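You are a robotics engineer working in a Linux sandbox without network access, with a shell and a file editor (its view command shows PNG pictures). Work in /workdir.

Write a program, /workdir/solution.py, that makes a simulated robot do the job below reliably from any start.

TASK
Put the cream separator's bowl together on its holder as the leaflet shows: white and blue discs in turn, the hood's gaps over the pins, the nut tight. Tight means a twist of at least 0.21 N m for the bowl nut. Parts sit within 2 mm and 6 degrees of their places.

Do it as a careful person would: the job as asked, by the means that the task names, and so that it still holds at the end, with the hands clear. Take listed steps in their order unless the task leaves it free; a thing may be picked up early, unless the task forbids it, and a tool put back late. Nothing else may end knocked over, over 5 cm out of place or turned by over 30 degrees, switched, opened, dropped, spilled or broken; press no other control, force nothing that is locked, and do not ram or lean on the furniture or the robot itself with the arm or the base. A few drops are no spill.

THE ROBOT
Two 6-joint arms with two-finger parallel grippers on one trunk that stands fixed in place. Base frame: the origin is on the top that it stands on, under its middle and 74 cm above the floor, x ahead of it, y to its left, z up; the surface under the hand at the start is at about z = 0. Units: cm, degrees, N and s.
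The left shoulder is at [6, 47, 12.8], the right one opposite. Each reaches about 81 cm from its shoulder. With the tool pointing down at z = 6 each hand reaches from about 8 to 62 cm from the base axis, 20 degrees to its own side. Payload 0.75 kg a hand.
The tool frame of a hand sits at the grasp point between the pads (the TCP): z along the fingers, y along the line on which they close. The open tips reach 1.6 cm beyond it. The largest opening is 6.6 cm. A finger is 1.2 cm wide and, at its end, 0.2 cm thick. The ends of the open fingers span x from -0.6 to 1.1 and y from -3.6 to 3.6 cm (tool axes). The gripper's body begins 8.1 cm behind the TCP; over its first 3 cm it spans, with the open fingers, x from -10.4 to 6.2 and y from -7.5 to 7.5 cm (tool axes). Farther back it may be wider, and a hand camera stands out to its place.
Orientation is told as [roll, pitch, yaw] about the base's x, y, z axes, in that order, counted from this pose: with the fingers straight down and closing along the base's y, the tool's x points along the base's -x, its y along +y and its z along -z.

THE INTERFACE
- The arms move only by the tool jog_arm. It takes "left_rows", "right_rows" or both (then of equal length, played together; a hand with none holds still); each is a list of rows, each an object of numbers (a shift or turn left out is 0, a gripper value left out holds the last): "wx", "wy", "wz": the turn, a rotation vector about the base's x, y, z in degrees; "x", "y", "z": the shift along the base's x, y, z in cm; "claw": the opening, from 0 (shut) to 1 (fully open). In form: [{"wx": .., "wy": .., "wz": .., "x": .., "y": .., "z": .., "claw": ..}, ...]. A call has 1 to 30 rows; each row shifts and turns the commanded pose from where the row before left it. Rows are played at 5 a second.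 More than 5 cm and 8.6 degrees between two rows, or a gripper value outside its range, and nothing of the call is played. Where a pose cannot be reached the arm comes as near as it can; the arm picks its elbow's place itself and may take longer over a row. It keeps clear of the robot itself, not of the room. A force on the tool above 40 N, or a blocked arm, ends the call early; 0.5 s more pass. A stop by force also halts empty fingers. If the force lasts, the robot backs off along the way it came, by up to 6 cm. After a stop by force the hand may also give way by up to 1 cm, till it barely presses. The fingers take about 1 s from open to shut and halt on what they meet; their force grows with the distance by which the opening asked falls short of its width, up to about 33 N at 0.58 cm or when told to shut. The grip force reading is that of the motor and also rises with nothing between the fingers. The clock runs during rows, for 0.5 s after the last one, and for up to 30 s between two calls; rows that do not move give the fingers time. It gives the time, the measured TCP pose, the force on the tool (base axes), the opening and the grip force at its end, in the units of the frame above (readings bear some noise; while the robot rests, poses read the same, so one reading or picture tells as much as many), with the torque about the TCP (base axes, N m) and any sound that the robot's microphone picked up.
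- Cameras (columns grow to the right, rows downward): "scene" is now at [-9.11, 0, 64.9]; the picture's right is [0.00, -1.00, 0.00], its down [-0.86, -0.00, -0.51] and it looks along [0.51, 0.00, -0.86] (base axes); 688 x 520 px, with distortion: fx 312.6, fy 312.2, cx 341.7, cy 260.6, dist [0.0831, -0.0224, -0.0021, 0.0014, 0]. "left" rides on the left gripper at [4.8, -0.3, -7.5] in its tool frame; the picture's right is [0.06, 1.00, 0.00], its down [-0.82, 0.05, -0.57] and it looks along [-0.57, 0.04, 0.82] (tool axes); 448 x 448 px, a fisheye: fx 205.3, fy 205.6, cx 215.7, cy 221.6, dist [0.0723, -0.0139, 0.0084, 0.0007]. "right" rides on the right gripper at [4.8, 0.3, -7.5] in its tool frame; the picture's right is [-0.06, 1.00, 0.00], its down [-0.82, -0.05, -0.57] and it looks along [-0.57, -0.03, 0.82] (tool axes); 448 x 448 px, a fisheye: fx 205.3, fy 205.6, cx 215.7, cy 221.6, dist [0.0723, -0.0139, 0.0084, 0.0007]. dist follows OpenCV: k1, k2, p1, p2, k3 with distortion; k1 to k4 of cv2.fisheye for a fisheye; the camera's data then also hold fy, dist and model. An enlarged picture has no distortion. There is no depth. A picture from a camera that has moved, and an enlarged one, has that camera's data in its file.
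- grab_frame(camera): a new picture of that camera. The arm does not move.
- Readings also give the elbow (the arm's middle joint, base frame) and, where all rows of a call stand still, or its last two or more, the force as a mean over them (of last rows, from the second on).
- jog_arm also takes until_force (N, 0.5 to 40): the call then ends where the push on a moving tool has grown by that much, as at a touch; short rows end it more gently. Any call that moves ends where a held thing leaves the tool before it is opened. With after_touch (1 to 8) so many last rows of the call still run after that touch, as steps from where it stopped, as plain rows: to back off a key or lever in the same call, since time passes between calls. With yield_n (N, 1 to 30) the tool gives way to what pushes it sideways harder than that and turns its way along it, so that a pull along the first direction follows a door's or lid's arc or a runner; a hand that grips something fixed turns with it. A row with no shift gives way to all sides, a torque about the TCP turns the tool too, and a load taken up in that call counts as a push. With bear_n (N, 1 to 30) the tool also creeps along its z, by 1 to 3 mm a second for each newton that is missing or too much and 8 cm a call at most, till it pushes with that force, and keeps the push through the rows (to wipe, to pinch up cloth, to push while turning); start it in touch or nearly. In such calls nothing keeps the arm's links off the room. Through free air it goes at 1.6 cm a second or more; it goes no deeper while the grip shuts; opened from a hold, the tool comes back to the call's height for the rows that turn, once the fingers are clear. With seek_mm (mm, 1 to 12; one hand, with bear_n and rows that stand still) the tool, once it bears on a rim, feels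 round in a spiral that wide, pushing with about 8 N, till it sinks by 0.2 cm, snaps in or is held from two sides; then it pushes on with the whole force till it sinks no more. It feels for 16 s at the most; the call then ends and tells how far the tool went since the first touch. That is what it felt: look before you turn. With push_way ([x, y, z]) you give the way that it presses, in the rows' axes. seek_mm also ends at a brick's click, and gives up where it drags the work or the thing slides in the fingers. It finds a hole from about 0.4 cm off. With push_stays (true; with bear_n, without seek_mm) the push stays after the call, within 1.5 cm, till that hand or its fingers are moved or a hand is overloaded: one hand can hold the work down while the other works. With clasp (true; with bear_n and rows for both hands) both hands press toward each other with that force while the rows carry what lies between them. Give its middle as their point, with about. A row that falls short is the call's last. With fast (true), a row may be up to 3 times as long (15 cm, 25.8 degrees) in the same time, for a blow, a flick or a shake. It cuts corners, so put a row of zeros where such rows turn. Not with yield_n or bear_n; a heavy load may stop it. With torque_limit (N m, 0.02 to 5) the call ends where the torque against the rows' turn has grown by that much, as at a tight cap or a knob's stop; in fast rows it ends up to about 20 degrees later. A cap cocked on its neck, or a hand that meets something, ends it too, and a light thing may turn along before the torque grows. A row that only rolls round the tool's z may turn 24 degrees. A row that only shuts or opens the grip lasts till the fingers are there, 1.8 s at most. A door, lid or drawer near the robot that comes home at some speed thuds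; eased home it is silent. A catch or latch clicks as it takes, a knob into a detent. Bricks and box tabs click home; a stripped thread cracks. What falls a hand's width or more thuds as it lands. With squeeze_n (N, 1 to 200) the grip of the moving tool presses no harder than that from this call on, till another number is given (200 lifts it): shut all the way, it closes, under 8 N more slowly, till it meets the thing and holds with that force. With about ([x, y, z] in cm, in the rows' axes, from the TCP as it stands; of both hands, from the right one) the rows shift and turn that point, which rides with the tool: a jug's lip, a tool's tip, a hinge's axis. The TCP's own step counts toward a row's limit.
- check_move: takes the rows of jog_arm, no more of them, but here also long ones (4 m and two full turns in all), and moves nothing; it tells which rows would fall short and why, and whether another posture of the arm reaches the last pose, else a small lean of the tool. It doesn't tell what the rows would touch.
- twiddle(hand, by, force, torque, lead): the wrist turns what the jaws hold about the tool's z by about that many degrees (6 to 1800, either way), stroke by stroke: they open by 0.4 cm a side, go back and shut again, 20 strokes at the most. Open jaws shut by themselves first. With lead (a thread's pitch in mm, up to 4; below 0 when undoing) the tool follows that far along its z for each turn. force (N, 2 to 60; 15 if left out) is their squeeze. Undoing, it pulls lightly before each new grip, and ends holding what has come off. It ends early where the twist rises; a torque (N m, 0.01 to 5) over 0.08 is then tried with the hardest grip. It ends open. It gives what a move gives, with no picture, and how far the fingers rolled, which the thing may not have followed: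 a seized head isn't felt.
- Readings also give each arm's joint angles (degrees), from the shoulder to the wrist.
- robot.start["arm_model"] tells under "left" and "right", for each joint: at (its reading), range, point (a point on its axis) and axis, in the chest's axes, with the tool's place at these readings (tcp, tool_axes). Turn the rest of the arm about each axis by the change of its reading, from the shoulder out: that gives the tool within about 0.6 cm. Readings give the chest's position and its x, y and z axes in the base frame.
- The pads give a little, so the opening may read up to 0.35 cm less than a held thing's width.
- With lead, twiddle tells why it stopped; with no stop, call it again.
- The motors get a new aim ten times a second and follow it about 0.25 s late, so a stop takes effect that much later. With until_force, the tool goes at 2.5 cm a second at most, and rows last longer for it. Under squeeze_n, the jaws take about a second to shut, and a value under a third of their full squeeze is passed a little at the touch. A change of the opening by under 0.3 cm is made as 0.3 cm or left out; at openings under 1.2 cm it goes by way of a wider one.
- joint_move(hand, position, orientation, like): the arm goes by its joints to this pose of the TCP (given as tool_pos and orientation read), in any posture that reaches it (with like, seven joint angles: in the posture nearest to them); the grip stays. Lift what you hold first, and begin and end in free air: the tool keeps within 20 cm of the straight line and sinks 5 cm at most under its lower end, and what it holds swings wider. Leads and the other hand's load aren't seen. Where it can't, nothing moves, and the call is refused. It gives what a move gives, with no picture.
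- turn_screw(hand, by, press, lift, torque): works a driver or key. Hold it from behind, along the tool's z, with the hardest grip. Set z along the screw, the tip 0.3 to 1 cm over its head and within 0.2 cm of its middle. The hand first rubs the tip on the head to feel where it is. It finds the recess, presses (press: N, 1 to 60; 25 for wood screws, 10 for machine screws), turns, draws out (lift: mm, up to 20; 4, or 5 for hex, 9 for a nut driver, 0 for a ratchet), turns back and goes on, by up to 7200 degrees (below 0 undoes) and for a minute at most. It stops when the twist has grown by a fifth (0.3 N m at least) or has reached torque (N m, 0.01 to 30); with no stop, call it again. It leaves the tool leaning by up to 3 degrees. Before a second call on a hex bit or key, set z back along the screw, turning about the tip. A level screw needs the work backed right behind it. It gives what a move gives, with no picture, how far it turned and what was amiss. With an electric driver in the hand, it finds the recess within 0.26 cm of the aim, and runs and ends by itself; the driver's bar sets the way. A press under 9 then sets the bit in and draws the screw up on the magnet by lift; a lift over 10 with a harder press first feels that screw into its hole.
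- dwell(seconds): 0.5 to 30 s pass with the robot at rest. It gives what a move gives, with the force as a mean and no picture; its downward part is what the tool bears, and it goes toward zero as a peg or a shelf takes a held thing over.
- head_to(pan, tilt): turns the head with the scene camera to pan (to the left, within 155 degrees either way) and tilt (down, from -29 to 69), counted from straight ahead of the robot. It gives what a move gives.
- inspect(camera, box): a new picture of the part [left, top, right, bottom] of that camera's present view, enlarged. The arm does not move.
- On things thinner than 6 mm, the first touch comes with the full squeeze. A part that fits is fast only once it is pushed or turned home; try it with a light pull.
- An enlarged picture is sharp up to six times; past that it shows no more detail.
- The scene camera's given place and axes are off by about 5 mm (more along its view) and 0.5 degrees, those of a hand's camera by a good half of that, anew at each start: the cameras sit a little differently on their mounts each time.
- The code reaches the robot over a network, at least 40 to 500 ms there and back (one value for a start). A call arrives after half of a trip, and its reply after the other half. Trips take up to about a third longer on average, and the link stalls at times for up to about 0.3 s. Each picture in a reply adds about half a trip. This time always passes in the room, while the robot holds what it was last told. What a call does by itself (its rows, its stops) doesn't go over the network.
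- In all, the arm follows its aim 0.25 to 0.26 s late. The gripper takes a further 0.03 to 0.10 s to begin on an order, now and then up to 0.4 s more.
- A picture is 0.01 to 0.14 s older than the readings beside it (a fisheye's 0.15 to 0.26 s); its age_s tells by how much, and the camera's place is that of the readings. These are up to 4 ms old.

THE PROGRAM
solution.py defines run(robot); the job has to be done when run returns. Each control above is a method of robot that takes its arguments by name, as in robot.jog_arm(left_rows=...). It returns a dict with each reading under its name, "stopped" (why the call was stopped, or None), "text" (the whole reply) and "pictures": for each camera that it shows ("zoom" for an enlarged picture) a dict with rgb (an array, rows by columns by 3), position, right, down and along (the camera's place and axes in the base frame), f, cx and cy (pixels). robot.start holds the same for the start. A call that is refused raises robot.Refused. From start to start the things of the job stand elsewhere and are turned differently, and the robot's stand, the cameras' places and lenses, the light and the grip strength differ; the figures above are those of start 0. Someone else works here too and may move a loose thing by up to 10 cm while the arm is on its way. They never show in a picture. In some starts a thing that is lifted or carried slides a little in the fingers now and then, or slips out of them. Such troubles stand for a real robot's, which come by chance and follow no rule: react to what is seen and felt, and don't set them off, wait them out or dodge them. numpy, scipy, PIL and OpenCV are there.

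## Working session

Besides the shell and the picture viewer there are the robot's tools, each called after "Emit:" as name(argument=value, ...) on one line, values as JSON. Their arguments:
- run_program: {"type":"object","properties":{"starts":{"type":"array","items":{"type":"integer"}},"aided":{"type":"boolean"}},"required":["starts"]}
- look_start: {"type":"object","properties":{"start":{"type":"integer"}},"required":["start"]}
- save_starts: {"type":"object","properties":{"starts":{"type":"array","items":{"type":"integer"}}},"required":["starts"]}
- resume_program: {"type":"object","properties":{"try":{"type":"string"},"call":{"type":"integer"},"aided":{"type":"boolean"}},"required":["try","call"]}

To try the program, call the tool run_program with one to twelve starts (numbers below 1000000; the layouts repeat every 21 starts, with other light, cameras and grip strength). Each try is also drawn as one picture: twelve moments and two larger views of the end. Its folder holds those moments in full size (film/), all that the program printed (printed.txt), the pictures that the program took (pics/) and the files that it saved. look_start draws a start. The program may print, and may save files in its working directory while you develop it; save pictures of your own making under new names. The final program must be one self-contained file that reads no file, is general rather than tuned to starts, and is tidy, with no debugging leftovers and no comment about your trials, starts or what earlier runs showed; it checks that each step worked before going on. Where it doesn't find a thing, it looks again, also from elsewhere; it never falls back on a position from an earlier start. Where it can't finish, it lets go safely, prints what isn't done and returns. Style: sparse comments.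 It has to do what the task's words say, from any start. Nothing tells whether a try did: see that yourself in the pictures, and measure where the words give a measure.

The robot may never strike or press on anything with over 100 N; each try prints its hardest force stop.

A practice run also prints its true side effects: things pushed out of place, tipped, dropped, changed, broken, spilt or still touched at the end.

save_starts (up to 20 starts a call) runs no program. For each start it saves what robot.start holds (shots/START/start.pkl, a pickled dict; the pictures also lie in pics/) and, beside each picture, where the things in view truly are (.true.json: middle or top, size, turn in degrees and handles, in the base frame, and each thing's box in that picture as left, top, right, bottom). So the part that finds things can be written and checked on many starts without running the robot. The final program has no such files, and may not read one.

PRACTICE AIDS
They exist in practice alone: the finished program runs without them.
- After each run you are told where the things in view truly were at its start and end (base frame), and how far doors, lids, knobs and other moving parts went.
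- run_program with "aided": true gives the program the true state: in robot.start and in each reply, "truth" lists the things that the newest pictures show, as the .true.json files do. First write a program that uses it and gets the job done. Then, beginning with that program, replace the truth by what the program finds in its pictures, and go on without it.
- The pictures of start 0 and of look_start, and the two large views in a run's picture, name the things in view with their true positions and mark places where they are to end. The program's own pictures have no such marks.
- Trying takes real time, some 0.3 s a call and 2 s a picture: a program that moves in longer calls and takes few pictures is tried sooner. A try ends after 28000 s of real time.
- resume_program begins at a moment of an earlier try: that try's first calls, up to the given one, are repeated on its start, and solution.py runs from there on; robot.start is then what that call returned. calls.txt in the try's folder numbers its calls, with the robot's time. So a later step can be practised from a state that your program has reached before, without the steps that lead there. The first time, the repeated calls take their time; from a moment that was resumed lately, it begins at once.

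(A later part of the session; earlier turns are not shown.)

```bash
cd /workdir && cat src/e_room.py
```

```text
# -------------------------------------------------------------------- room

ORDER = ["base", "ring", "cone"] + ["white disc", "blue disc"] * 4 + ["white disc", "top disc", "hood", "nut"]
# Where each part rests at first (height, tilts to try) and the likeness that leaves no doubt about it.
RESTS = {"base": (0, (0, 11, 22), 0.52), "ring": (1.3, (0,), 0.68), "cone": (0, (0, 11, 22), 0.6),
         "white disc": (2, (0,), 0.8), "blue disc": (2, (0,), 0.6), "top disc": (2, (0,), 0.6),
         "hood": (0, (0, 11), 0.6), "nut": (0, (0,), 0.62)}


def block(T, low, high, radius=0.0, x=0.0, y=0.0):
    """An obstacle: a prism along T's z whose plan is a rectangle grown by a radius."""
    return inv(T @ frame(p=UP * (low + high) / 2)), np.array([x, y, (high - low) / 2]), radius


def rod(a, b, radius, x=0.0):
    return block(frame(swing(UP, unit(b - a)), a), 0, norm(b - a) + radius, radius, x)


def clearance(blocks, poses, balls):
    """How far the balls, carried to each of the poses, stay from the blocks."""
    poses = np.array(poses)
    P = balls[:, :3] @ poses[:, :3, :3].transpose(0, 2, 1) + poses[:, None, :3, 3]
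    least = np.full(P.shape[:2], np.inf)
    for back, half, radius in blocks:
        x, y, z = np.moveaxis(abs(apply(back, P)) - half, 2, 0)
        plan = np.hypot(np.maximum(x, 0), np.maximum(y, 0)) + np.minimum(np.maximum(x, y), 0) - radius
        least = np.minimum(least, np.hypot(np.maximum(plan, 0), np.maximum(z, 0)) + np.minimum(np.maximum(plan, z), 0))
    return least - balls[:, 3]


class Room:
    """What stands on the bench, as far as the cameras have shown it."""

    def __init__(self, robot, arms):
        self.robot, self.arms = robot, arms
        self.holder = self.machine = self.leaflet = None
        self.boards, self.parts, self.stack, self.blanks, self.fallen = [], [], [], [], set()

    def enlarged(self, whole, points):
        uv = whole.project(points)
        box = np.clip(np.r_[uv.min(0), uv.max(0)], 0, whole.rgb.shape[1::-1] * 2)
        if min(box[2:] - box[:2]) < 40:
            return whole
        return View(self.robot.inspect(camera="scene", box=[int(v) for v in box])["pictures"]["zoom"])

    def survey(self, pan=0):
        """Looks over the bench with the head's camera."""
        self.robot.head_to(pan=pan, tilt=54)
        whole = View(self.robot.grab_frame(camera="scene")["pictures"]["scene"])
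        views = [self.enlarged(whole, grid(xs, ys, (0, 8)))
                 for xs in ((-4, 29), (24, 60)) for ys in ((-70, -20), (-24, 24), (20, 70))]
        if self.holder is None:
            self.holder = next((b for b in find(views, HOLDER_KIND) if b.support > 0.5), None)
            if self.holder is None:
                return
            self.holder.T, self.holder.sigma = upright(self.holder.p * (1, 1, 0), yaw_of(self.holder.T)), np.zeros(6)
        self.machine = self.machine or self.find_machine(whole)
        self.leaflet = self.leaflet or self.find_leaflet(whole)
        for kind in KINDS.values():
            self.find_parts(views, kind)
        if len(self.boards) < 2 and not self.stack:
            self.boards = [b for b in map(self.find_board, (1, -1)) if b]

    def missing(self, kind):
        """How many parts of this kind are neither in the bowl nor surely seen."""
        have = self.stack + [arm.held for arm in self.arms if arm.held] + [b for b in self.parts if b.sure]
        return ORDER.count(kind.name) - sum(b.kind is kind for b in have)

    def search(self, views, kind, count, covers, without=None):
        """The parts of a kind that these views show, apart from those known; a fallen one may lie anyhow."""
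        level, tilts, sure = RESTS[kind.name]
        known = [b for b in self.parts if b.sure and b is not without] + self.stack
        found = find(views, kind, level, tilts, count, known, [*covers, *self.stack])
        if kind in self.fallen and sum(b.support > sure for b in found) < self.missing(kind) + bool(without):
            for level in (0, 1.2):
                found += find(views, kind, level, (0, 11, 22, 33), count, known, [*covers, *self.stack])
        return sorted(found, key=lambda b: -b.support)

    def find_parts(self, views, kind, covers=()):
        """Adds the missing parts of a kind, doubtful ones too, where these views show them best."""
        count = self.missing(kind)
        if count <= 0:
            return
        found = self.search(views, kind, count + len(self.blanks), covers)
        for body in found:
            body.support -= 0.2 * sum(k is kind and norm((p - body.p)[:2]) < 3 for k, p in self.blanks)
            body.sure, body.tried = body.support > RESTS[kind.name][2], []
        doubtful = [b for b in self.parts if b.kind is kind and not b.sure]
        known, best = [b for b in self.parts if b.sure] + self.stack, []
        for body in sorted(found + doubtful, key=lambda b: -b.support):
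            if body.support > 0.25 and all(norm((body.p - b.p)[:2]) > 3 for b in known + best):
                best.append(body)
        self.parts = [b for b in self.parts if b not in doubtful] + best[:count]

    def forget(self, part, place):
        self.parts.remove(part)
        self.blanks.append((part.kind, place))

    def pegs(self):
        return [p for b in self.boards for p in apply(b.T, pegs(np.sign(b.p[1] - self.holder.p[1])))]

    def off_axis(self, p):
        return norm((p - self.holder.p)[:2])

    def find_board(self, side):
        discs = np.array([b.p[:2] for b in self.parts if "disc" in b.kind.name and b.sure
                          and side * (b.p[1] - self.holder.p[1]) > 0])
        if len(discs) < 4:
            return None

        def misses(T):
            offsets = discs[:, None] - apply(T, pegs(side))[:, :2]
            return offsets[np.arange(len(discs)), norm(offsets, axis=2).argmin(1)]
        poses = [upright((*disc, 2) - rot(UP * yaw) @ peg, yaw)
                 for yaw in rad(np.arange(0, 360, 1.5)) for peg in pegs(side) for disc in discs[:2]]
        T = min(poses, key=lambda T: (np.minimum(norm(misses(T), axis=1), 2) ** 2).sum())
        T[:2, 3] += np.median(misses(T), axis=0)
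        return Body(board(side), T, spread(0, 1.5, 0.3, 0)) if np.median(norm(misses(T), axis=1)) < 0.7 else None

    def find_machine(self, whole):
        machine = next((b for b in find([whole], MACHINE_KIND) if b.support > 0.35), None)
        if machine is None:
            return None
        view = self.enlarged(whole, machine.p + grid((-14, 14), (-14, 14), (0, 20)))
        fit(view, [machine], reaches=(8, 6, 4, 3))

        def spouts(T):
            lines = [ends + side * unit(np.cross(ends[1] - ends[0], ends[0] - view.T[:3, 3]))
                     for ends in apply(T, SPOUTS) for side in (0.95, -0.95)]
            X, D, _ = view.outline(Body(Shape([], lines=lines), np.eye(4)), [machine], 2)
            return view.agreement(*view.normals(np.eye(4), X, D), 1).sum() / np.sqrt(len(X) + 30) if len(X) else 0
        machine.T = max((upright(machine.p * (1, 1, 0), yaw) for yaw in rad(np.arange(0, 360, 2))), key=spouts)
        return machine

    def find_leaflet(self, whole):
        best, steps = (0.5, None), grid([0], [0], [0], span(14, 0.5), span(28, 0.5), [0])
        for yaw in rad(np.arange(-130, -49, 4)):
            leaflet = Body(LEAFLET, upright(self.holder.p + (25, 0, 0), yaw), spread(0, 3, 1, 0.1))
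            scores = scan(whole, *edge_points(whole, [leaflet], [], 100), leaflet.p, steps, 1.5)
            if scores.max() > best[0]:
                leaflet.T = nudged(leaflet.T, steps[scores.argmax()])
                best = scores.max(), leaflet
        if best[1]:
            fit(whole, [best[1]])
        return best[1]

    def blocks(self, without=None):
        """The obstacles; those known only from afar are grown by their doubt."""
        mast = frame(p=(-1, 0, 0))
        out = [block(mast, -9, -0.5, 200), block(mast, 0, 70, 4.5), block(mast, 0, 2, 7)]
        for arm in self.arms:
            foot = frame(p=arm.shoulder * (1, 1, 0))
            out += [block(foot, 0, 1.5, 10.5), block(foot, 0, 6, 7), block(foot, 0, 16, 5)]
        if self.holder:
            out.append(block(self.holder.T, 0, 1, 0, 5.2, 3.6))
        if self.machine:
            T = self.machine.T
            out += [block(T, 0, 3, 9.2), block(T, 0, 12, 7), block(T, 11, 20, 8.4), block(T, 23.5, 35, 12.5)]
            out += [rod(a, b, 2.2) for a, b in apply(T, SPOUTS)]
        if self.leaflet:
            T = self.leaflet.T
            out += [block(T @ frame(rot([-0.497, 0, 0])), 0, 31, 1.2, 21), block(T @ frame(p=(0, 11, 0)), 0, 2, 0, 21, 9)]
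        out += [block(b.T, 0, 0.9, 0, 13.8, 9) for b in self.boards]
        out += [block(frame(p=p), -2, 2.5, 1.1) for p in self.pegs() if not without or norm((p - without.p)[:2]) > 1.5]
        for body in self.parts + self.stack:
            if body is not without:
                profile = body.kind.profile
                out += [block(body.T, z0, z1, max(r0, r1)) for (r0, z0), (r1, z1) in zip(profile, profile[1:])]
        return out

    def route(self, arm, B):
        """The best way for the hand and its load to a pose, over and around the obstacles."""
        A, balls, blocks = arm.T, arm.balls(), self.blocks()

        def via(T, height, back):
            inward = (arm.shoulder - T[:3, 3]) * (1, 1, 0)
            rise = max(0, height - (apply(T, balls[:, :3])[:, 2] - balls[:, 3]).min())
            return frame(T[:3, :3], T[:3, 3] + UP * rise + unit(inward) * np.clip(norm(inward) - 22, 0, back))
        ways = [arm.arc(A, B)] if norm((A - B)[:3, 3]) < 6 else []
        for height, out, into in grid((8.5, 14.5, 21), (0, 7, 18), (0, 7, 18)):
            A1, B1 = via(A, height, out), via(B, height, into)
            ways.append(arm.line(A, A1, 2.5) + arm.arc(A1, B1) + arm.line(B1, B, 2.5))
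        ends = clearance(blocks, [A, B], balls).min(0)
        wanted, least = np.minimum(ends, 3), np.minimum(ends - 0.6, 0.3)
        best = np.inf, None
        for way in ways:
            room = clearance(blocks, way, balls)
            steps = norm(np.diff([T[:3, 3] for T in [A, *way]], axis=0), axis=1) + 0.3
            cost = 0.1 * len(way) + steps @ (np.maximum(wanted - room, 0) ** 2).max(1)
            cost += max(0, max(map(arm.stretch, way)) - max(58, arm.stretch(A), arm.stretch(B))) * 10
            if (room > least).all() and cost < best[0]:
                best = cost, way
        if best[1] is None:
            raise Trouble(f"no free way for the {arm.side} arm")
        return best[1]
```

```bash
cd /workdir && cat src/f_job.py
```

```text
# --------------------------------------------------------------------- job

class Grip:
    """How a part is held and set down.

    The pads meet it at a height on its axis, depth behind the tips, and show its width.
    Its foot is lined up at each of the stops, and let go at end over its seat.
    Each of the tries is a turn and a shift with which it is offered to the seat.
    """

    def __init__(self, height, depth, lean, opening, force, width, stops, end, shut=0.0, tries=((0, 0, 0),)):
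        self.height, self.depth, self.lean, self.opening, self.shut = height, depth, lean, opening, shut
        self.force, self.width, self.stops, self.end, self.tries = force, width, stops, end, [(0, 0, 0), *tries]

    def pose(self, T, yaw, lean):
        R = swing(UP, T[:3, 2]) @ heading(yaw, lean)
        return frame(R, apply(T, UP * self.height) - R @ (np.clip(lean / 60, 0, 0.24), 0, TIP - self.depth))


SPINDLE_TOP = 12.0
OFF_A_PEG = Grip(0.12, 0.5, 20, 6.6, 12, 5.9, [12.4], 0.6)
OFF_THE_BENCH = Grip(0.12, 0.16, 0, 6.6, 12, 5.9, [12.4], 0.5)
GRIPS = {"base": Grip(5, 0.1, 15, 3.5, 25, 1.3, [3.2], -0.4,
                      tries=[(0, 0, 0), (0, 0.2, 0), (0, -0.2, 0), (0, 0, 0.2), (0, 0, -0.2), (4, 0, 0), (-4, 0, 0)]),
         "ring": Grip(0.2, 0.25, 0, 4.4, 8, 5.4, [12.8, 4.7], 0.35, shut=6.0),
         "cone": Grip(3.6, 0.1, 20, 4.5, 15, 2.0, [12.4], 0.0),
         "white disc": OFF_A_PEG, "blue disc": OFF_A_PEG,
         "top disc": Grip(2.5, 0.1, 20, 5, 15, 2.77, [12.4], 0.3),
         "hood": Grip(6.15, 0.1, 20, 5.5, 25, 3.62, [12.4, 5.8], -0.5, tries=[(t, 0, 0) for t in (7, -7, 14, -14)]),
         "nut": Grip(0.45, 0.1, 0, 4.8, 20, 2.97, [12.5], -0.5)}
# The height of each part's foot in the bowl; the nut's before it is turned.
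SEATS = [1.4, 3.2, 3.5] + [3.6 + 0.34 * k for k in range(9)] + [6.7, 3.6, 11.65]
NUT_HOME = 10.8
KEYED = ("base", "hood")


class Job:
    def __init__(self, robot):
        self.arms = [Arm(robot, side) for side in ("left", "right")]
        self.room = Room(robot, self.arms)
        self.arm, self.released = self.arms[0], None

    # Getting about.

    @staticmethod
    def home(arm, bearing=None):
        bearing = rad(20) * np.sign(arm.shoulder[1]) if bearing is None else bearing
        return frame(heading(bearing), (*(arm.shoulder[:2] + 24 * np.array([np.cos(bearing), np.sin(bearing)])), 24))

    def withdraw(self, arm):
        """Parks an arm before anything is known of the room: straight back first, then aside."""
        self.arm, back = arm, self.home(arm, arm.bearing(arm.T[:3, 3]))
        arm.follow(arm.arc(arm.T, back) + arm.arc(back, self.home(arm)))

    def park(self, arm):
        if arm.distance(self.home(arm)) > 5:
            arm.offset = arm.usual_offset
            arm.follow(self.room.route(arm, self.home(arm)))

    def travel(self, arm, T, opening=None):
        if arm is not self.arm:
            self.park(self.arm)
        self.arm, arm.offset, arm.wide = arm, arm.usual_offset, opening or arm.wide
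        arm.follow(self.room.route(arm, T), opening=opening)
        if arm.distance(T) > 4:
            raise Trouble(f"the {arm.side} arm fell short of its aim")

    def rise(self, arm):
        """Lifts the hand and its load straight up till they are clear of what they stood in."""
        balls, T = arm.balls(), arm.T
        low = (apply(T, balls[:, :3])[:, 2] - balls[:, 3]).min()
        clear = SPINDLE_TOP + 0.8 if self.room.holder and self.room.off_axis(T[:3, 3]) < 8 else min(low + 4, 8)
        if clear > low + 0.3:
            arm.move(raised(T, clear - low))

    # Looking.

    def survey(self):
        room = self.room
        for pan in (0, 25, -25):
            if not (room.holder and room.machine and room.leaflet and len(room.boards) == 2):
                room.survey(pan)
        if room.holder is None:
            raise Trouble("the holder is not to be seen")

    def calibrate(self, arm):
        """Learns how far the arm's readings are off, from a look at the holder and the boards."""
        room = self.room
        for lean, height in ((20, 14), (12, 17), (28, 16)):
            self.travel(arm, frame(heading(arm.bearing(room.holder.p), lean), room.holder.p + UP * height))
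            view, cover = arm.picture(), [arm.cover()]
            marks = [Body(HOLDER, room.holder.T, spread(0, 1, 0, 0))] + [b.copy() for b in room.boards]
            turns = grid(*[span(rad(8), rad(0.6))] * 2, span(rad(6), rad(2)), [0], [0], [0])
            shift_camera(view, marks, marks + cover, turns, 1.5)
            fit(view, marks, spread(3, 3, 2, 2), cover, (8, 6, 5, 4))
            shift_camera(view, marks, marks + cover, shifts(1, 0.1, 0.4))
            fit(view, marks, spread(1.5, 1.5, 1, 1), cover)
            if all(b.support > 0.6 for b in marks if b.seen > 30) and marks[0].seen > 30:
                arm.seen_at(view.T @ view.hand)
                arm.usual_offset = arm.offset
                room.holder.T, room.boards = marks[0].T, marks[1:]
                return
            if marks[0].support > 0.7:
                room.boards = [b for b, mark in zip(room.boards, marks[1:]) if mark.support > 0.4 or mark.seen <= 30]
        raise Trouble(f"the {arm.side} hand's camera does not make out the holder")

    @staticmethod
    def follow_part(view, part, others, reach):
        """Fits a part that lies within reach of where it is thought to be; gives its likeness."""
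        if reach > 1:
            shift_body(view, part, others, shifts(reach, reach / 16, 1.2), 2.0)
        shift_body(view, part, others, shifts(min(reach, 0.8), 0.06, 0.4, 0.2))
        fit(view, [part], None, others)
        return likeness(view, part, others)

    @staticmethod
    def look_closer(arm, view, part, others, turn):
        """Fits a part in an enlarged picture, trying turns of up to so many degrees either way."""
        view = arm.enlarged(view, apply(view.place(part), part.kind.bulk))
        fit(view, [part], None, others, (6, 4))
        turn_body(view, part, others, span(min(rad(turn), part.kind.period / 2), rad(1)))
        fit(view, [part], None, others, (4, 3, 2, 2))

    def sight(self, arm, part, reach):
        """Looks at a loose part from the hand, and around for it if it does not show well there."""
        room, view, before = self.room, arm.picture(), part.p.copy()
        others = [arm.cover()] + [b for b in room.parts + room.stack if b is not part and norm((b.p - part.p)[:2]) < 12]
        part.sigma = spread(2, 3, 0.6, 0.5)
        score = self.follow_part(view, part, others, reach)
        if score < 0.55:
            for body in room.search([view], part.kind, 1, others[:1], part):
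                if body.support > max(score, 0.45):
                    part.T, score = body.T, body.support
        if score < 0.4:
            room.forget(part, before)
            raise Trouble(f"the {part.kind.name} is not where it was seen")
        part.sure = True
        if reach > 1 and part.kind.period:
            self.look_closer(arm, view, part, others, 90)

    def check_hold(self, arm, view, others, turn=0):
        """Finds how the held part sits in the fingers now."""
        held = arm.held
        if abs(arm.opening - held.grip.width) > 0.5:
            raise Trouble(f"the {held.kind.name} has left the fingers")
        others, slid = [arm.cover(), *others], held.copy()
        score = self.follow_part(view, held, others, 0.4)
        if score < 0.55:
            tool, T = view.T @ view.hand, view.place(slid)
            moves = grid(span(rad(20), rad(2)), span(1, 0.1), span(1, 0.1))
            turns, lever = moves[:, :1] * tool[:3, 1], T[:3, 3] - apply(tool, UP * TIP)
            steps = np.c_[turns, Rotation.from_rotvec(turns).apply(lever) - lever + moves[:, 1:] @ tool[:3, ::2].T]
            shift_body(view, slid, others, steps)
            better = self.follow_part(view, slid, others, 0.2)
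            if better > score:
                held.T, score = slid.T, better
        if score < 0.3:
            raise Trouble(f"the {held.kind.name} does not show in the fingers")
        if turn and held.kind.period:
            self.look_closer(arm, view, held, others, turn)

    def watch(self, arm, part=None, turn=0):
        """Looks at the bowl and corrects the arm's pose and the held part's by it; gives the view and what is in it."""
        arm.offset = arm.usual_offset
        view, marks = arm.picture(), [b.copy() for b in (self.room.holder, *self.room.stack)]
        cover = [b for b in (arm.cover(), arm.held, part) if b]
        for reach in (0.8, 2):
            view.T = arm.T @ arm.mount
            shift_camera(view, marks, marks + cover, shifts(reach, reach / 16, 0.4 * reach, 0.2 * reach), reach)
            fit(view, marks, spread(0.2, 0.2, 0.12, 0.08), cover, (3, 2, 2, 1.5))
            if sum(b.seen * (b.support - 0.4) for b in marks) > 0:
                break
        else:
            raise Trouble("the bowl does not look as it should")
        arm.seen_at(view.T @ view.hand)
        if arm.held:
            self.check_hold(arm, view, marks, turn)
        return view, marks + cover

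    def locate(self, kind):
        """A loose part of this kind; looks again, and from elsewhere, till one is surely seen."""
        room = self.room
        sweep = [(arm, bearing, radius) for radius in (26, 44) for bearing in (-25, 20, 65) for arm in self.arms]
        for place in (0, 25, -25, *sweep, None):
            parts = [b for b in room.parts if b.kind is kind and (b.sure or place is None)]
            if parts:
                return min(parts, key=lambda b: norm(b.p - self.arm.shoulder) + 2 * room.off_axis(b.p) + 50 * len(b.tried)
                           + 99 * ((b.p - room.holder.p)[1] * self.arm.shoulder[1] < 0) - 300 * (room.off_axis(b.p) < 8))
            if isinstance(place, int):
                self.park(self.arm)
                room.survey(place)
            elif place:
                arm, bearing = place[0], rad(place[1]) * -np.sign(place[0].shoulder[1])
                p = arm.shoulder[:2] + place[2] * np.array([np.cos(bearing), np.sin(bearing)])
                T = frame(heading(bearing, -10), (*p, 19))
                if abs(p[1]) < 62 and clearance(room.blocks(), [T], arm.balls()).min() > 3:
                    self.travel(arm, T, FULL_OPENING)
                    room.find_parts([arm.picture()], kind, [arm.cover()])
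        raise Trouble(f"no {kind.name} is to be seen")

    # Taking a part.

    def goal(self, kind, in_hand, z, yaw):
        """The tool's pose that has a part upright over the holder, with the hand turned about to yaw."""
        seat = upright((*self.room.holder.p[:2], z), yaw_of((self.room.stack or [self.room.holder])[0].T))
        turn = wrap(yaw - yaw_of((seat @ inv(in_hand))[:3, :3] @ DOWN))
        return seat @ upright((0, 0, 0), np.pi * round(turn / np.pi) if kind.name in KEYED else turn) @ inv(in_hand)

    def grip_for(self, part):
        flat = part.kind in self.room.fallen and all(norm((p - part.p)[:2]) > 1.8 for p in self.room.pegs())
        return OFF_THE_BENCH if part.kind.shape is DISC and flat else GRIPS[part.kind.name]

    def over(self, part, G, less=0.0):
        """The pose on the part's axis from which the open fingers come down to G."""
        grip, floor = self.grip_for(part), SPINDLE_TOP + 1 if self.room.off_axis(part.p) < 6 else 5.6
        height = max(part.kind.height + 1.5, 3.5, floor - part.p[2]) - grip.height + grip.depth
        return frame(G[:3, :3], G[:3, 3] + part.T[:3, 2] * (height - less))

    def choose_grip(self, part, habit):
        """The arm, yaw and lean that take a part with room to spare and can set it down, too."""
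        room, grip, kind = self.room, self.grip_for(part), part.kind
        yaws = yaw_of(part.T) + rad(np.arange(30, 390, 60)) if kind.shape is NUT else rad(np.arange(0, 360, 10))
        leans = [lean for lean in range(grip.lean - 30, 21 if kind.shape is RING else 41, 10) if lean >= -15]
        choices, poses, costs = [], [], []

        def alike(a, b):
            return a[0] is b[0] and abs(wrap(a[1] - b[1])) < rad(25) and abs(a[2] - b[2]) <= 10
        for arm, yaw, lean in itertools.product(self.arms, yaws, leans):
            G = grip.pose(part.T, yaw, lean)
            way = self.over(part, G), self.over(part, G, 1.5), G
            cost = max(arm.strain(way[0]), arm.strain(G)) + ((lean - grip.lean) / 8) ** 2 + 0.3 * (arm is not self.arm)
            if cost < 500:
                cost += arm.strain(self.goal(kind, inv(G) @ part.T, grip.stops[0] + 1, arm.bearing(room.holder.p)))
                cost += 2 * sum(alike((arm, yaw, lean), choice) for choice in part.tried)
                choices.append((arm, yaw, lean))
                poses.append(way)
                costs.append(cost + habit * min(arm.distance(way[0]), 6))
        if choices:
            balls = hand_balls(grip.opening)
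            free = clearance(room.blocks(part), np.concatenate(poses), balls).reshape(len(poses), 3, -1).min(1)
            costs += 6 * np.maximum(np.minimum(balls[:, 3], 2) - free, 0).max(1) ** 2 + 500 * (free.min(1) < -1)
        for _ in range(30):
            if not choices or costs.min() > 500:
                break
            best = costs.argmin()
            if self.within_reach(choices[best][0], poses[best]):
                return choices[best]
            costs += [1.5 * alike(choice, choices[best]) for choice in choices]
            costs[best] = np.inf
        raise Trouble(f"the {kind.name} lies out of reach")

    def within_reach(self, arm, way):
        inward = unit((arm.shoulder - way[-1][:3, 3]) * (1, 1, 0))
        try:
            return arm.reaches([*self.room.route(arm, way[0]), *way, nudged(way[-1], np.r_[0, 0, 0, 0.5 * inward])])
        except Trouble:
            return False

    def pick(self, part):
        kind = part.kind
        for look in range(6):
            arm, yaw, lean = self.choose_grip(part, 0.3 * look ** 2)
            grip = self.grip_for(part)
            ready = self.over(part, grip.pose(part.T, yaw, lean))
            if look and arm.distance(ready) < 2:
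                break
            self.travel(arm, ready, grip.opening)
            self.sight(arm, part, 2.5)
        else:
            raise Trouble(f"the hand does not come to rest over the {kind.name}")
        part.tried.append((arm, yaw, lean))
        arm.settle(self.over(part, grip.pose(part.T, yaw, lean), 0.5), 0.12)
        arm.move(grip.pose(part.T, yaw, lean))
        self.sight(arm, part, 0.8)
        G = grip.pose(part.T, yaw, lean)
        if arm.distance(G) < 1.6:
            arm.settle(G, 0.1, 3)
        if arm.distance(G) > 0.6:
            raise Trouble(f"the fingers do not come round the {kind.name}")
        arm.claw(grip.shut, grip.force)
        if abs(arm.opening - grip.width) > 0.45:
            raise Trouble(f"the fingers missed the {kind.name}")
        self.room.parts.remove(part)
        arm.held = Body(kind.shape, inv(arm.T) @ part.T, np.r_[rad([3, 5, 3]), 0.25, 0.2, 0.25], kind, True)
        arm.held.origin, arm.held.grip = part.T, grip
        arm.move(self.over(part, arm.T) if self.room.off_axis(part.p) < 6 else raised(arm.T, 4))
        self.check_hold(arm, arm.picture(), [], 20)

    # Putting it on.

    def aim(self, arm, z, offer):
        turn, *shift = offer
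        T = self.goal(arm.held.kind, arm.held.T, z, yaw_of(arm.T[:3, :3] @ DOWN))
        return upright(self.room.holder.p + (*shift, 0), rad(turn)) @ upright(-self.room.holder.p) @ T

    def align(self, arm, z, within, offer=(0, 0, 0)):
        for look in range(5):
            self.watch(arm, turn=12 if look == 0 else 0)
            T = self.aim(arm, z, offer)
            if norm(gap(T, arm.T) * (4, 4, 4, 1, 1, 0.4)) < 1.3 * within:
                return
            arm.settle(T, within)
        if arm.distance(T) > 0.4:
            raise Trouble(f"the {arm.held.kind.name} does not come over the bowl's middle")

    def lower(self, arm, z, offer=(0, 0, 0)):
        """Lowers the held part toward a height; gives the height that its foot is then seen at."""
        T = self.aim(arm, z, offer)
        arm.move(T, np.clip(arm.distance(T) / 5, 0.4, 1.5), free=False)
        self.watch(arm)
        return (arm.T @ arm.held.T)[2, 3]

    def put_on(self, arm):
        room, kind, grip = self.room, arm.held.kind, arm.held.grip
        seat, last = SEATS[len(room.stack)], grip.stops[-1]
        self.travel(arm, self.goal(kind, arm.held.T, grip.stops[0] + 1, arm.bearing(room.holder.p)))
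        for stop in grip.stops[:-1]:
            self.align(arm, stop, 0.2 if kind.shape is RING else 0.1)
            if self.lower(arm, last) > last + 0.8:
                raise Trouble(f"the {kind.name} sticks on the way down")
        for offer in grip.tries:
            self.align(arm, last, 0.07, offer)
            if self.lower(arm, seat + grip.end, offer) < seat + max(grip.end, 0) + 0.45:
                return self.let_go(arm)
            arm.move(self.aim(arm, last, offer), free=False)
        raise Trouble(f"the {kind.name} does not go down to its seat")

    def let_go(self, arm):
        held, arm.held = arm.held, None
        self.released = Body(held.shape, arm.T @ held.T, kind=held.kind)
        arm.relax()
        arm.claw(arm.wide)
        self.rise(arm)

    def put_back(self, arm):
        G = arm.held.origin @ inv(arm.held.T)
        self.travel(arm, raised(G, 4))
        arm.settle(raised(G, 3), 0.1)
        arm.move(G, 0.8, free=False)
        self.let_go(arm)

    def check_seat(self, arm):
        """Takes the part that left the fingers into the bowl if it is seen in its seat, or else looks where it lies."""
        room, kind, yaw = self.room, self.released.kind, yaw_of(self.released.T)
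        seat = np.r_[room.holder.p[:2], SEATS[len(room.stack)]]
        if room.off_axis(self.released.p) < 5:
            part = Body(kind.shape, upright(seat, yaw), spread(1.5, 3, 0.15, 0.15), kind)
            view, others = self.watch(arm, part)
            askew = Body(kind.shape, upright(seat + UP, yaw), spread(4, 3, 0.4, 0.5), kind)
            fit(view, [part], None, others, (3, 2, 2, 1.5))
            score = likeness(view, part, others)
            if score > 0.35 and kind.period:
                self.look_closer(arm, view, part, others, 30 if kind.shape is NUT else 10)
            if score > 0.35 and part.p[2] < seat[2] + 0.5 and room.off_axis(part.p) < 0.4 and tilt_of(part.T) < 5:
                part.T, part.sigma = upright(seat, yaw_of(part.T)), spread(0.2, 0.5, 0.03, 0.02)
                room.stack.append(part)
                self.released = None
                return
            others.remove(part)
            for height in np.arange(seat[2] + 0.6, SPINDLE_TOP + 0.5, 1.2):
                body = Body(kind.shape, upright(np.r_[seat[:2], height], yaw), askew.sigma, kind)
                self.follow_part(view, body, others, 0.8)
                refine(view, body, others, 10)
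                body.support, body.sure, body.tried = likeness(view, body, others), True, []
                askew = max(askew, body, key=lambda b: b.support)
            if askew.support > 0.45:
                room.parts.append(askew)
        self.released = None
        room.fallen.add(kind)
        room.find_parts([arm.picture()], kind, [arm.cover()])
        if room.missing(kind):
            self.park(arm)
            room.survey()
        raise Trouble(f"the {kind.name} is not in its seat")

    def recover(self):
        """Gets the hand clear after a step that went wrong."""
        arm = self.arm
        arm.relax()
        if not arm.held:
            arm.claw(arm.wide)
        else:
            try:
                self.check_hold(arm, arm.picture(), [])
            except Trouble:
                return self.let_go(arm)
        self.rise(arm)

    def attempt(self, step, *arguments):
        for failures in range(9):
            try:
                if failures:
                    self.recover()
                if failures in (3, 6) and self.arm.held:
                    self.put_back(self.arm)
                return step(*arguments)
            except Trouble as trouble:
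                print(f"Setback: {trouble}")
                last = trouble
        raise last

    def add(self, kind):
        if not self.released:
            if not self.arm.held:
                self.pick(self.locate(kind))
            self.put_on(self.arm)
        self.check_seat(self.arm)

    # The nut.

    def see_nut(self, arm, nut, turn):
        nut.sigma = spread(0.5, 4, 0.2, 0.2)
        view, others = self.watch(arm, nut)
        if self.follow_part(view, nut, others, 0.4) < 0.35:
            raise Trouble("the nut does not show on the spindle")
        if turn:
            self.look_closer(arm, view, nut, others, turn)

    def take_nut(self, arm, nut, force):
        """Brings the open fingers square to the nut's flats, and shuts them."""
        grip = GRIPS["nut"]
        for look in range(4):
            self.see_nut(arm, nut, 30 if look == 0 else 0)
            yaw = yaw_of(arm.T[:3, :3] @ DOWN)
            G = grip.pose(upright(nut.p), yaw + wrap(yaw_of(nut.T) + np.pi / 2 - yaw, np.pi / 3), 0)
            if arm.distance(G) < 0.13:
                break
            if arm.T[2, 3] > G[2, 3] + 1.5:
                arm.settle(raised(G, 1.4), 0.15)
            arm.settle(G, 0.07, 3)
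        arm.relax()
        arm.claw(0, force)
        if abs(arm.opening - grip.width) > 0.3:
            raise Trouble("the fingers missed the nut's flats")

    def tighten(self, nut):
        """Runs the nut down stroke by stroke, and pulls it tight with a margin over the wrist's friction."""
        grip, frictions, snug = GRIPS["nut"], [0.1], False
        arm = min(self.arms, key=lambda arm: arm.stretch(grip.pose(nut.T, 0, 0)))
        yaw = arm.bearing(nut.p) + rad(120)
        yaw += wrap(yaw_of(nut.T) + np.pi / 2 - yaw, np.pi / 3)
        self.travel(arm, self.over(nut, grip.pose(nut.T, yaw, 0)), grip.opening)
        for _ in range(16):
            self.take_nut(arm, nut, 200 if snug else 15)
            start, tight = deg(arm.twist(arm.T)), False
            if snug:
                for _ in range(20):
                    arm.roll(3, 1)
                    tight = arm.reply[arm.side + "_wrist_torque"][2] > np.median(frictions) + 0.45
                    if tight or arm.opening > grip.width + 0.2:
                        break
                snug = arm.opening > grip.width + 0.2
            else:
                snug = not arm.roll(start + 160, torque_limit=0.1)
                frictions += [] if snug else [abs(arm.reply[arm.side + "_wrist_torque"][2])]
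            end = deg(arm.twist(arm.T))
            arm.relax()
            arm.claw(grip.opening)
            nut.T = upright((*self.room.holder.p[:2], max(NUT_HOME, nut.p[2] - 0.15 * (start - end) / 360)),
                            yaw_of(nut.T) - rad(start - end))
            if tight:
                break
            arm.roll(-60 * np.floor(((30 if snug else 150) - end) / 60))
        else:
            raise Trouble("the nut does not come tight")
        self.rise(arm)
        self.see_nut(arm, nut, 10)
        if nut.p[2] > NUT_HOME + 0.3:
            raise Trouble("the nut is tight but not down on the hood")

    def assemble(self):
        for arm in self.arms[::-1]:
            self.attempt(self.withdraw, arm)
        self.attempt(self.survey)
        for arm in self.arms[::-1]:
            self.attempt(self.calibrate, arm)
        for name in ORDER:
            self.attempt(self.add, KINDS[name])
        self.attempt(self.tighten, self.room.stack.pop())

    def stand_back(self):
        """Leaves nothing in the fingers and the hands clear."""
        if self.arm.held:
            self.put_back(self.arm)
        self.park(self.arm)


def run(robot):
    job = Job(robot)
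    try:
        job.assemble()
    except Trouble as trouble:
        print(f"Not done: {', '.join(ORDER[len(job.room.stack):])} ({trouble})")
    try:
        job.attempt(job.stand_back)
    except Trouble as trouble:
        print(f"The hands are not clear: {trouble}")
```

```bash
cd /workdir && cat devlog.py mk.sh sh.sh && cat t19.py && cat t20.py
```

```text
# ---- development only
import pickle,time,sys,os,traceback
cv2.setNumThreads(1)
LOG=[]; TXT=[]; LASTL=[]
np.set_printoptions(precision=2,suppress=True,linewidth=170)
OUT=open('log.pkl','wb')
def log(tag,**k):
    pickle.dump(dict(tag=tag,**k),OUT)
    if tag=='fit': LOG.append(dict(tag=tag,**k))
def load(path):
    f=open(path,'rb'); L=[]
    while f.peek(1): L.append(pickle.load(f))
    return L
def say(*a): TXT.append(f'{SPY.n} {SPY.t:.0f}s '+' '.join(map(str,a)))
_print=print
def print(*a): say('PRINT',*a); _print(SPY.n,*a)
def pack(r):
    return dict(r,pictures={k:dict(p,rgb=cv2.imencode('.png',p['rgb'])[1]) for k,p in (r.get('pictures') or {}).items()})
def unpack(r):
    return dict(r,pictures={k:dict(p,rgb=cv2.imdecode(p['rgb'],1)) for k,p in r['pictures'].items()})
class Spy:
    def __init__(s,robot,replay=None):
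        s.robot=robot; s.start=robot.start; s.Refused=robot.Refused; s.old=[]
        if replay:
            L=load(f'/workdir/runs/{replay[0]}/log.pkl'); s.start=unpack(L[0]['r']); s.old=[l for l in L if l['tag']=='call' and l['n']<=replay[1]]
        s.truth=s.start.get('truth'); s.n=0; s.t=0; log('start',r=pack(s.start))
    def __getattr__(s,name):
        f=getattr(s.robot,name)
        def g(**k):
            if s.n<len(s.old):
                assert s.old[s.n]['name']==name,(s.n,name); r=unpack(s.old[s.n]['r'])
            else: r=f(**k)
            s.n+=1; s.t=r.get('t',s.t)
            if r.get('pictures'):
                s.truth=r.get('truth')
                for p in r['pictures'].values(): p['n']=s.n
            if name=='check_move' and 'short' in r['text']: say('CHECK',r['text'][:260])
            if name=='jog_arm':
                extra=[l for l in r['text'].split('\n') if not any(l.startswith(w) for w in ('t:','left_','right_','chest','head pan','left joints','right joints'))]
                if extra: say('TEXT',extra)
            log('call',name=name,k=k,r=pack(r),n=s.n); return r
        return g
_vinit=View.__init__
def vinit(s,p): _vinit(s,p); s.n=p.get('n',0)
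View.__init__=vinit
def label(b): return b.kind.name if b.kind else 'holder' if b.shape is HOLDER else 'leaflet' if b.shape is LEAFLET else 'board' if len(b.shape.solids)==6 else '?'
_fit=fit
def fit(view,bodies,*a,**k):
    r=_fit(view,bodies,*a,**k)
    log('fit',n=view.n,cam=view.T.copy(),hand=view.hand,bodies=[(label(b),b.T.copy(),b.held,b.support,b.seen) for b in bodies]); return r
TN={'base':('bowl base',5.3),'cone':('distributor cone',2.85),'hood':('bowl hood',3.6),'nut':('bowl nut',.65),'ring':('sealing ring',.2),'white disc':('white disc',1),'blue disc':('blue disc',1),'top disc':('red top disc',1.7)}
def tell(b,T):
    name,h=TN[b.kind.name]; c=apply(T,UP*h); txt=f'{b.kind.name} s{b.support:.2f} L{getattr(b,"L",0):.2f} {T[:3,3]} y{deg(yaw_of(T)):.0f} t{tilt_of(T):.1f}'
    ts=[t for t in SPY.truth or [] if t['name']==name]
    if ts:
        t=min(ts,key=lambda t:norm(c-t['centre'])); txt+=f" true {t['centre']} err {c-t['centre']} y{t['yaw']:.0f} t{t['tilt']}"
    return txt
_like=likeness
def likeness(v,b,o=()):
    b.L=_like(v,b,o); LASTL.append(b.L); return b.L
def around(cls,name,after):
    f=getattr(cls,name)
    def g(s,*a,**k):
        r=None
        try: r=f(s,*a,**k); return r
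        finally:
            try: after(s,r,*a,**k)
            except Exception as e: say('logerr',name,repr(e))
    setattr(cls,name,g)
def _watch(s,r,arm,part=None,turn=0):
    f=[l for l in LOG[-40:] if l['tag']=='fit' and l['bodies'][0][0]=='holder'][-1]; seen=sum(b[4] for b in f['bodies']); g=gap(arm.T,arm.forward(arm.q+arm.usual_offset)[0])
    say(f'watch#{f["n"]} seen {seen} sup {sum(b[4]*b[3] for b in f["bodies"])/max(seen,1):.2f} jump {deg(norm(g[:3])):.1f} {g[3:]}',*(['| held',tell(arm.held,arm.T@arm.held.T)] if arm.held else []))
around(Job,'watch',_watch)
around(Job,'sight',lambda s,r,arm,part,reach: say('sight',reach,tell(part,part.T)))
around(Job,'see_nut',lambda s,r,arm,nut,turn: say('nut',tell(nut,nut.T)))
around(Job,'within_reach',lambda s,r,arm,way: r or say('unreachable',arm.side,round(deg(arm.twist(way[-1]))),np.round(arm.wrist_angles(way[-1])),way[-1][:3,3]))
around(Job,'check_seat',lambda s,r,arm: say('seat',len(s.room.stack),*[tell(Body(None,T,kind=KINDS[n]),T)+f' sup {sup:.2f}' for n,T,h,sup,seen in [l for l in LOG if l['tag']=='fit'][-1]['bodies']],f'lastL {LASTL[-1]:.2f}'))
around(Job,'choose_grip',lambda s,r,part,habit: say('grip',part.kind.name,r and f'{r[0].side} twist {deg(wrap(r[1]-r[0].bearing(part.p))):.0f} lean {r[2]}'))
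around(Job,'pick',lambda s,r,part: say('picked',s.arm.opening,s.arm.held and (tell(s.arm.held,s.arm.T@s.arm.held.T),s.arm.held.p)))
around(Job,'calibrate',lambda s,r,arm: say('calibrated',arm.side,arm.usual_offset,[(b[0],round(float(b[3]),2),int(b[4])) for b in [l for l in LOG if l['tag']=='fit'][-1]['bodies']],round(deg(yaw_of(s.room.holder.T)),1)))
around(Job,'lower',lambda s,r,arm,z,turn=0: say(f'lowered to {z:.2f} {turn}:',r and round(r,2),arm.reply[arm.side+'_wrist_force']))
around(Room,'survey',lambda s,r,pan=0: say('survey',pan,s.holder.p,*[f'{b.kind.name} {b.support:.2f} {b.p.round(1)}' for b in s.parts if 'disc' not in b.kind.name or not b.sure or s.fallen],len(s.parts)))
around(Arm,'claw',lambda s,r,o,f=None: say('claw',o,s.opening,s.reply[s.side+'_finger_force']))
around(Arm,'roll',lambda s,r,a,*b,**k: say(f'roll {a:.0f} twist {deg(s.twist(s.T)):.0f}',s.opening,s.reply[s.side+'_wrist_force'],s.reply[s.side+'_wrist_torque']))
_run=run
def run(robot):
    global SPY
    SPY=Spy(robot,globals().get('REPLAY')); t0=time.process_time()
    try: _run(SPY)
    except Exception: print(traceback.format_exc()[-700:])
    finally:
        OUT.close(); open('log.txt','w').write('\n'.join(TXT)+'\n'); _print(f'end: {SPY.n} calls {SPY.t:.0f}s cpu {time.process_time()-t0:.0f}')
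#!/bin/sh
cd /workdir
if [ "$1" = final ]; then cat src/[a-z]_*.py > solution.py; else cat src/[a-z]_*.py devlog.py > solution.py; fi
if [ -n "$2" ]; then echo "REPLAY=('$1',$2)" >> solution.py; fi
python3 -m py_compile solution.py && wc -l solution.py
#!/bin/sh
awk -v a=$2 -v b=$3 '$1>=a && $1<=b' /workdir/runs/$1/log.txt | grep -v "TEXT \['stops so far[^']*'\]$" | sed 's/; the commanded pose is now the measured one//; s/(the readings are from after the stop)//; s/  */ /g' | cut -c1-${4:-215}
from lv import *
ims=[]
for s,n in ((21,83),(28,95),(30,92),(37,195),(32,200),(23,79),(24,98),(25,99),(31,123),(36,99),(38,106),(39,87)):
    R=Run(f'016_start{s}'); n=R.pic(n); F=R.fits[n]; k=[i for i,f in enumerate(F) if f['bodies'][0][0]=='ring'][0]
    R.fits[n]=F[:k]; v,B,c=R.get(n); tr={t['name']:t for t in v.truth}
    ring=Body(RING,upright((*B[0].p[:2],3.2)),spread(0,0,.2,0),KINDS['ring'])
    core=apply(ring.T,rings([(3.3,.2)],60)); core=core[v.unhidden(core+UP*.2,B+c,.2)]; st=shifts(.6,.03)
    dark=v.sample(v.tone,v.project(core+st[:,None,3:])).mean((1,2)); ring.T=nudged(ring.T,st[dark.argmin()]); d0=(ring.p-B[0].p)[:2]
    fit(v,[ring],None,B+c,(1.5,1.5)); L=likeness(v,ring,B+c)
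    print(s,n,'dark',d0,'off',(ring.p-B[0].p)[:2],'base',B[1].p-B[0].p,'true',(np.array(tr['sealing ring']['centre'])-tr['bowl base']['centre'])[:2],tr['sealing ring']['tilt'],f'sup {ring.support:.2f} L {L:.2f}')
    ims.append(draw(v,B[1:],c,z=3.3,gamma=.6,crop=(ring.p,165)))
out(ims,4)
from lv import *
import glob
rows={}
for d in sorted(glob.glob('runs/016_*'))+sorted(glob.glob('runs/014_*')):
    run=d.split('/')[1]; R=Run(run)
    for n,F in R.fits.items():
        if n not in R.calls or R.calls[n]['name']!='grab_frame' or R.calls[n]['k']['camera']=='scene': continue
        f=F[-1]; name,T,held,sup,seen=f['bodies'][0]
        if name not in KINDS or sup<.55 or len(F)>4: continue
        v,B,c=R.get(n); b=Body(KINDS[name].shape,T,kind=KINDS[name],held=held)
        skin=apply(v.place(b),b.kind.skin); skin=skin[v.unhidden(skin,[b]+c+[x for x in B if x.kind is not b.kind or norm(v.place(x)[:3,3]-v.place(b)[:3,3])>.3],-.15)]
        if len(skin)<2: continue
        L=np.log(v.soft+6); li=L.mean(2); m=li>3.6; med=np.median(L[m],0)
        s=np.median(v.sample(L,v.project(skin)),0)
        t=v.sample(v.tint(b.kind.colour),v.project(skin)).mean()
        rows.setdefault((b.kind.name,run,R.calls[n]['k']['camera']),[]).append((s[0]-s[1],s[2]-s[1],s[2]-s[0],s.mean()-np.median(li[m]),med[2]-med[0],t))
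pickle.dump(rows,open('col.pkl','wb'))
for k in sorted(rows):
    a=np.array(rows[k])
    if k[0]=='white disc' or (a[:,5].min()<.5 and k[0] not in('base','hood')): print(k,len(a),'min',a.min(0).round(2),'max',a.max(0).round(2))
```

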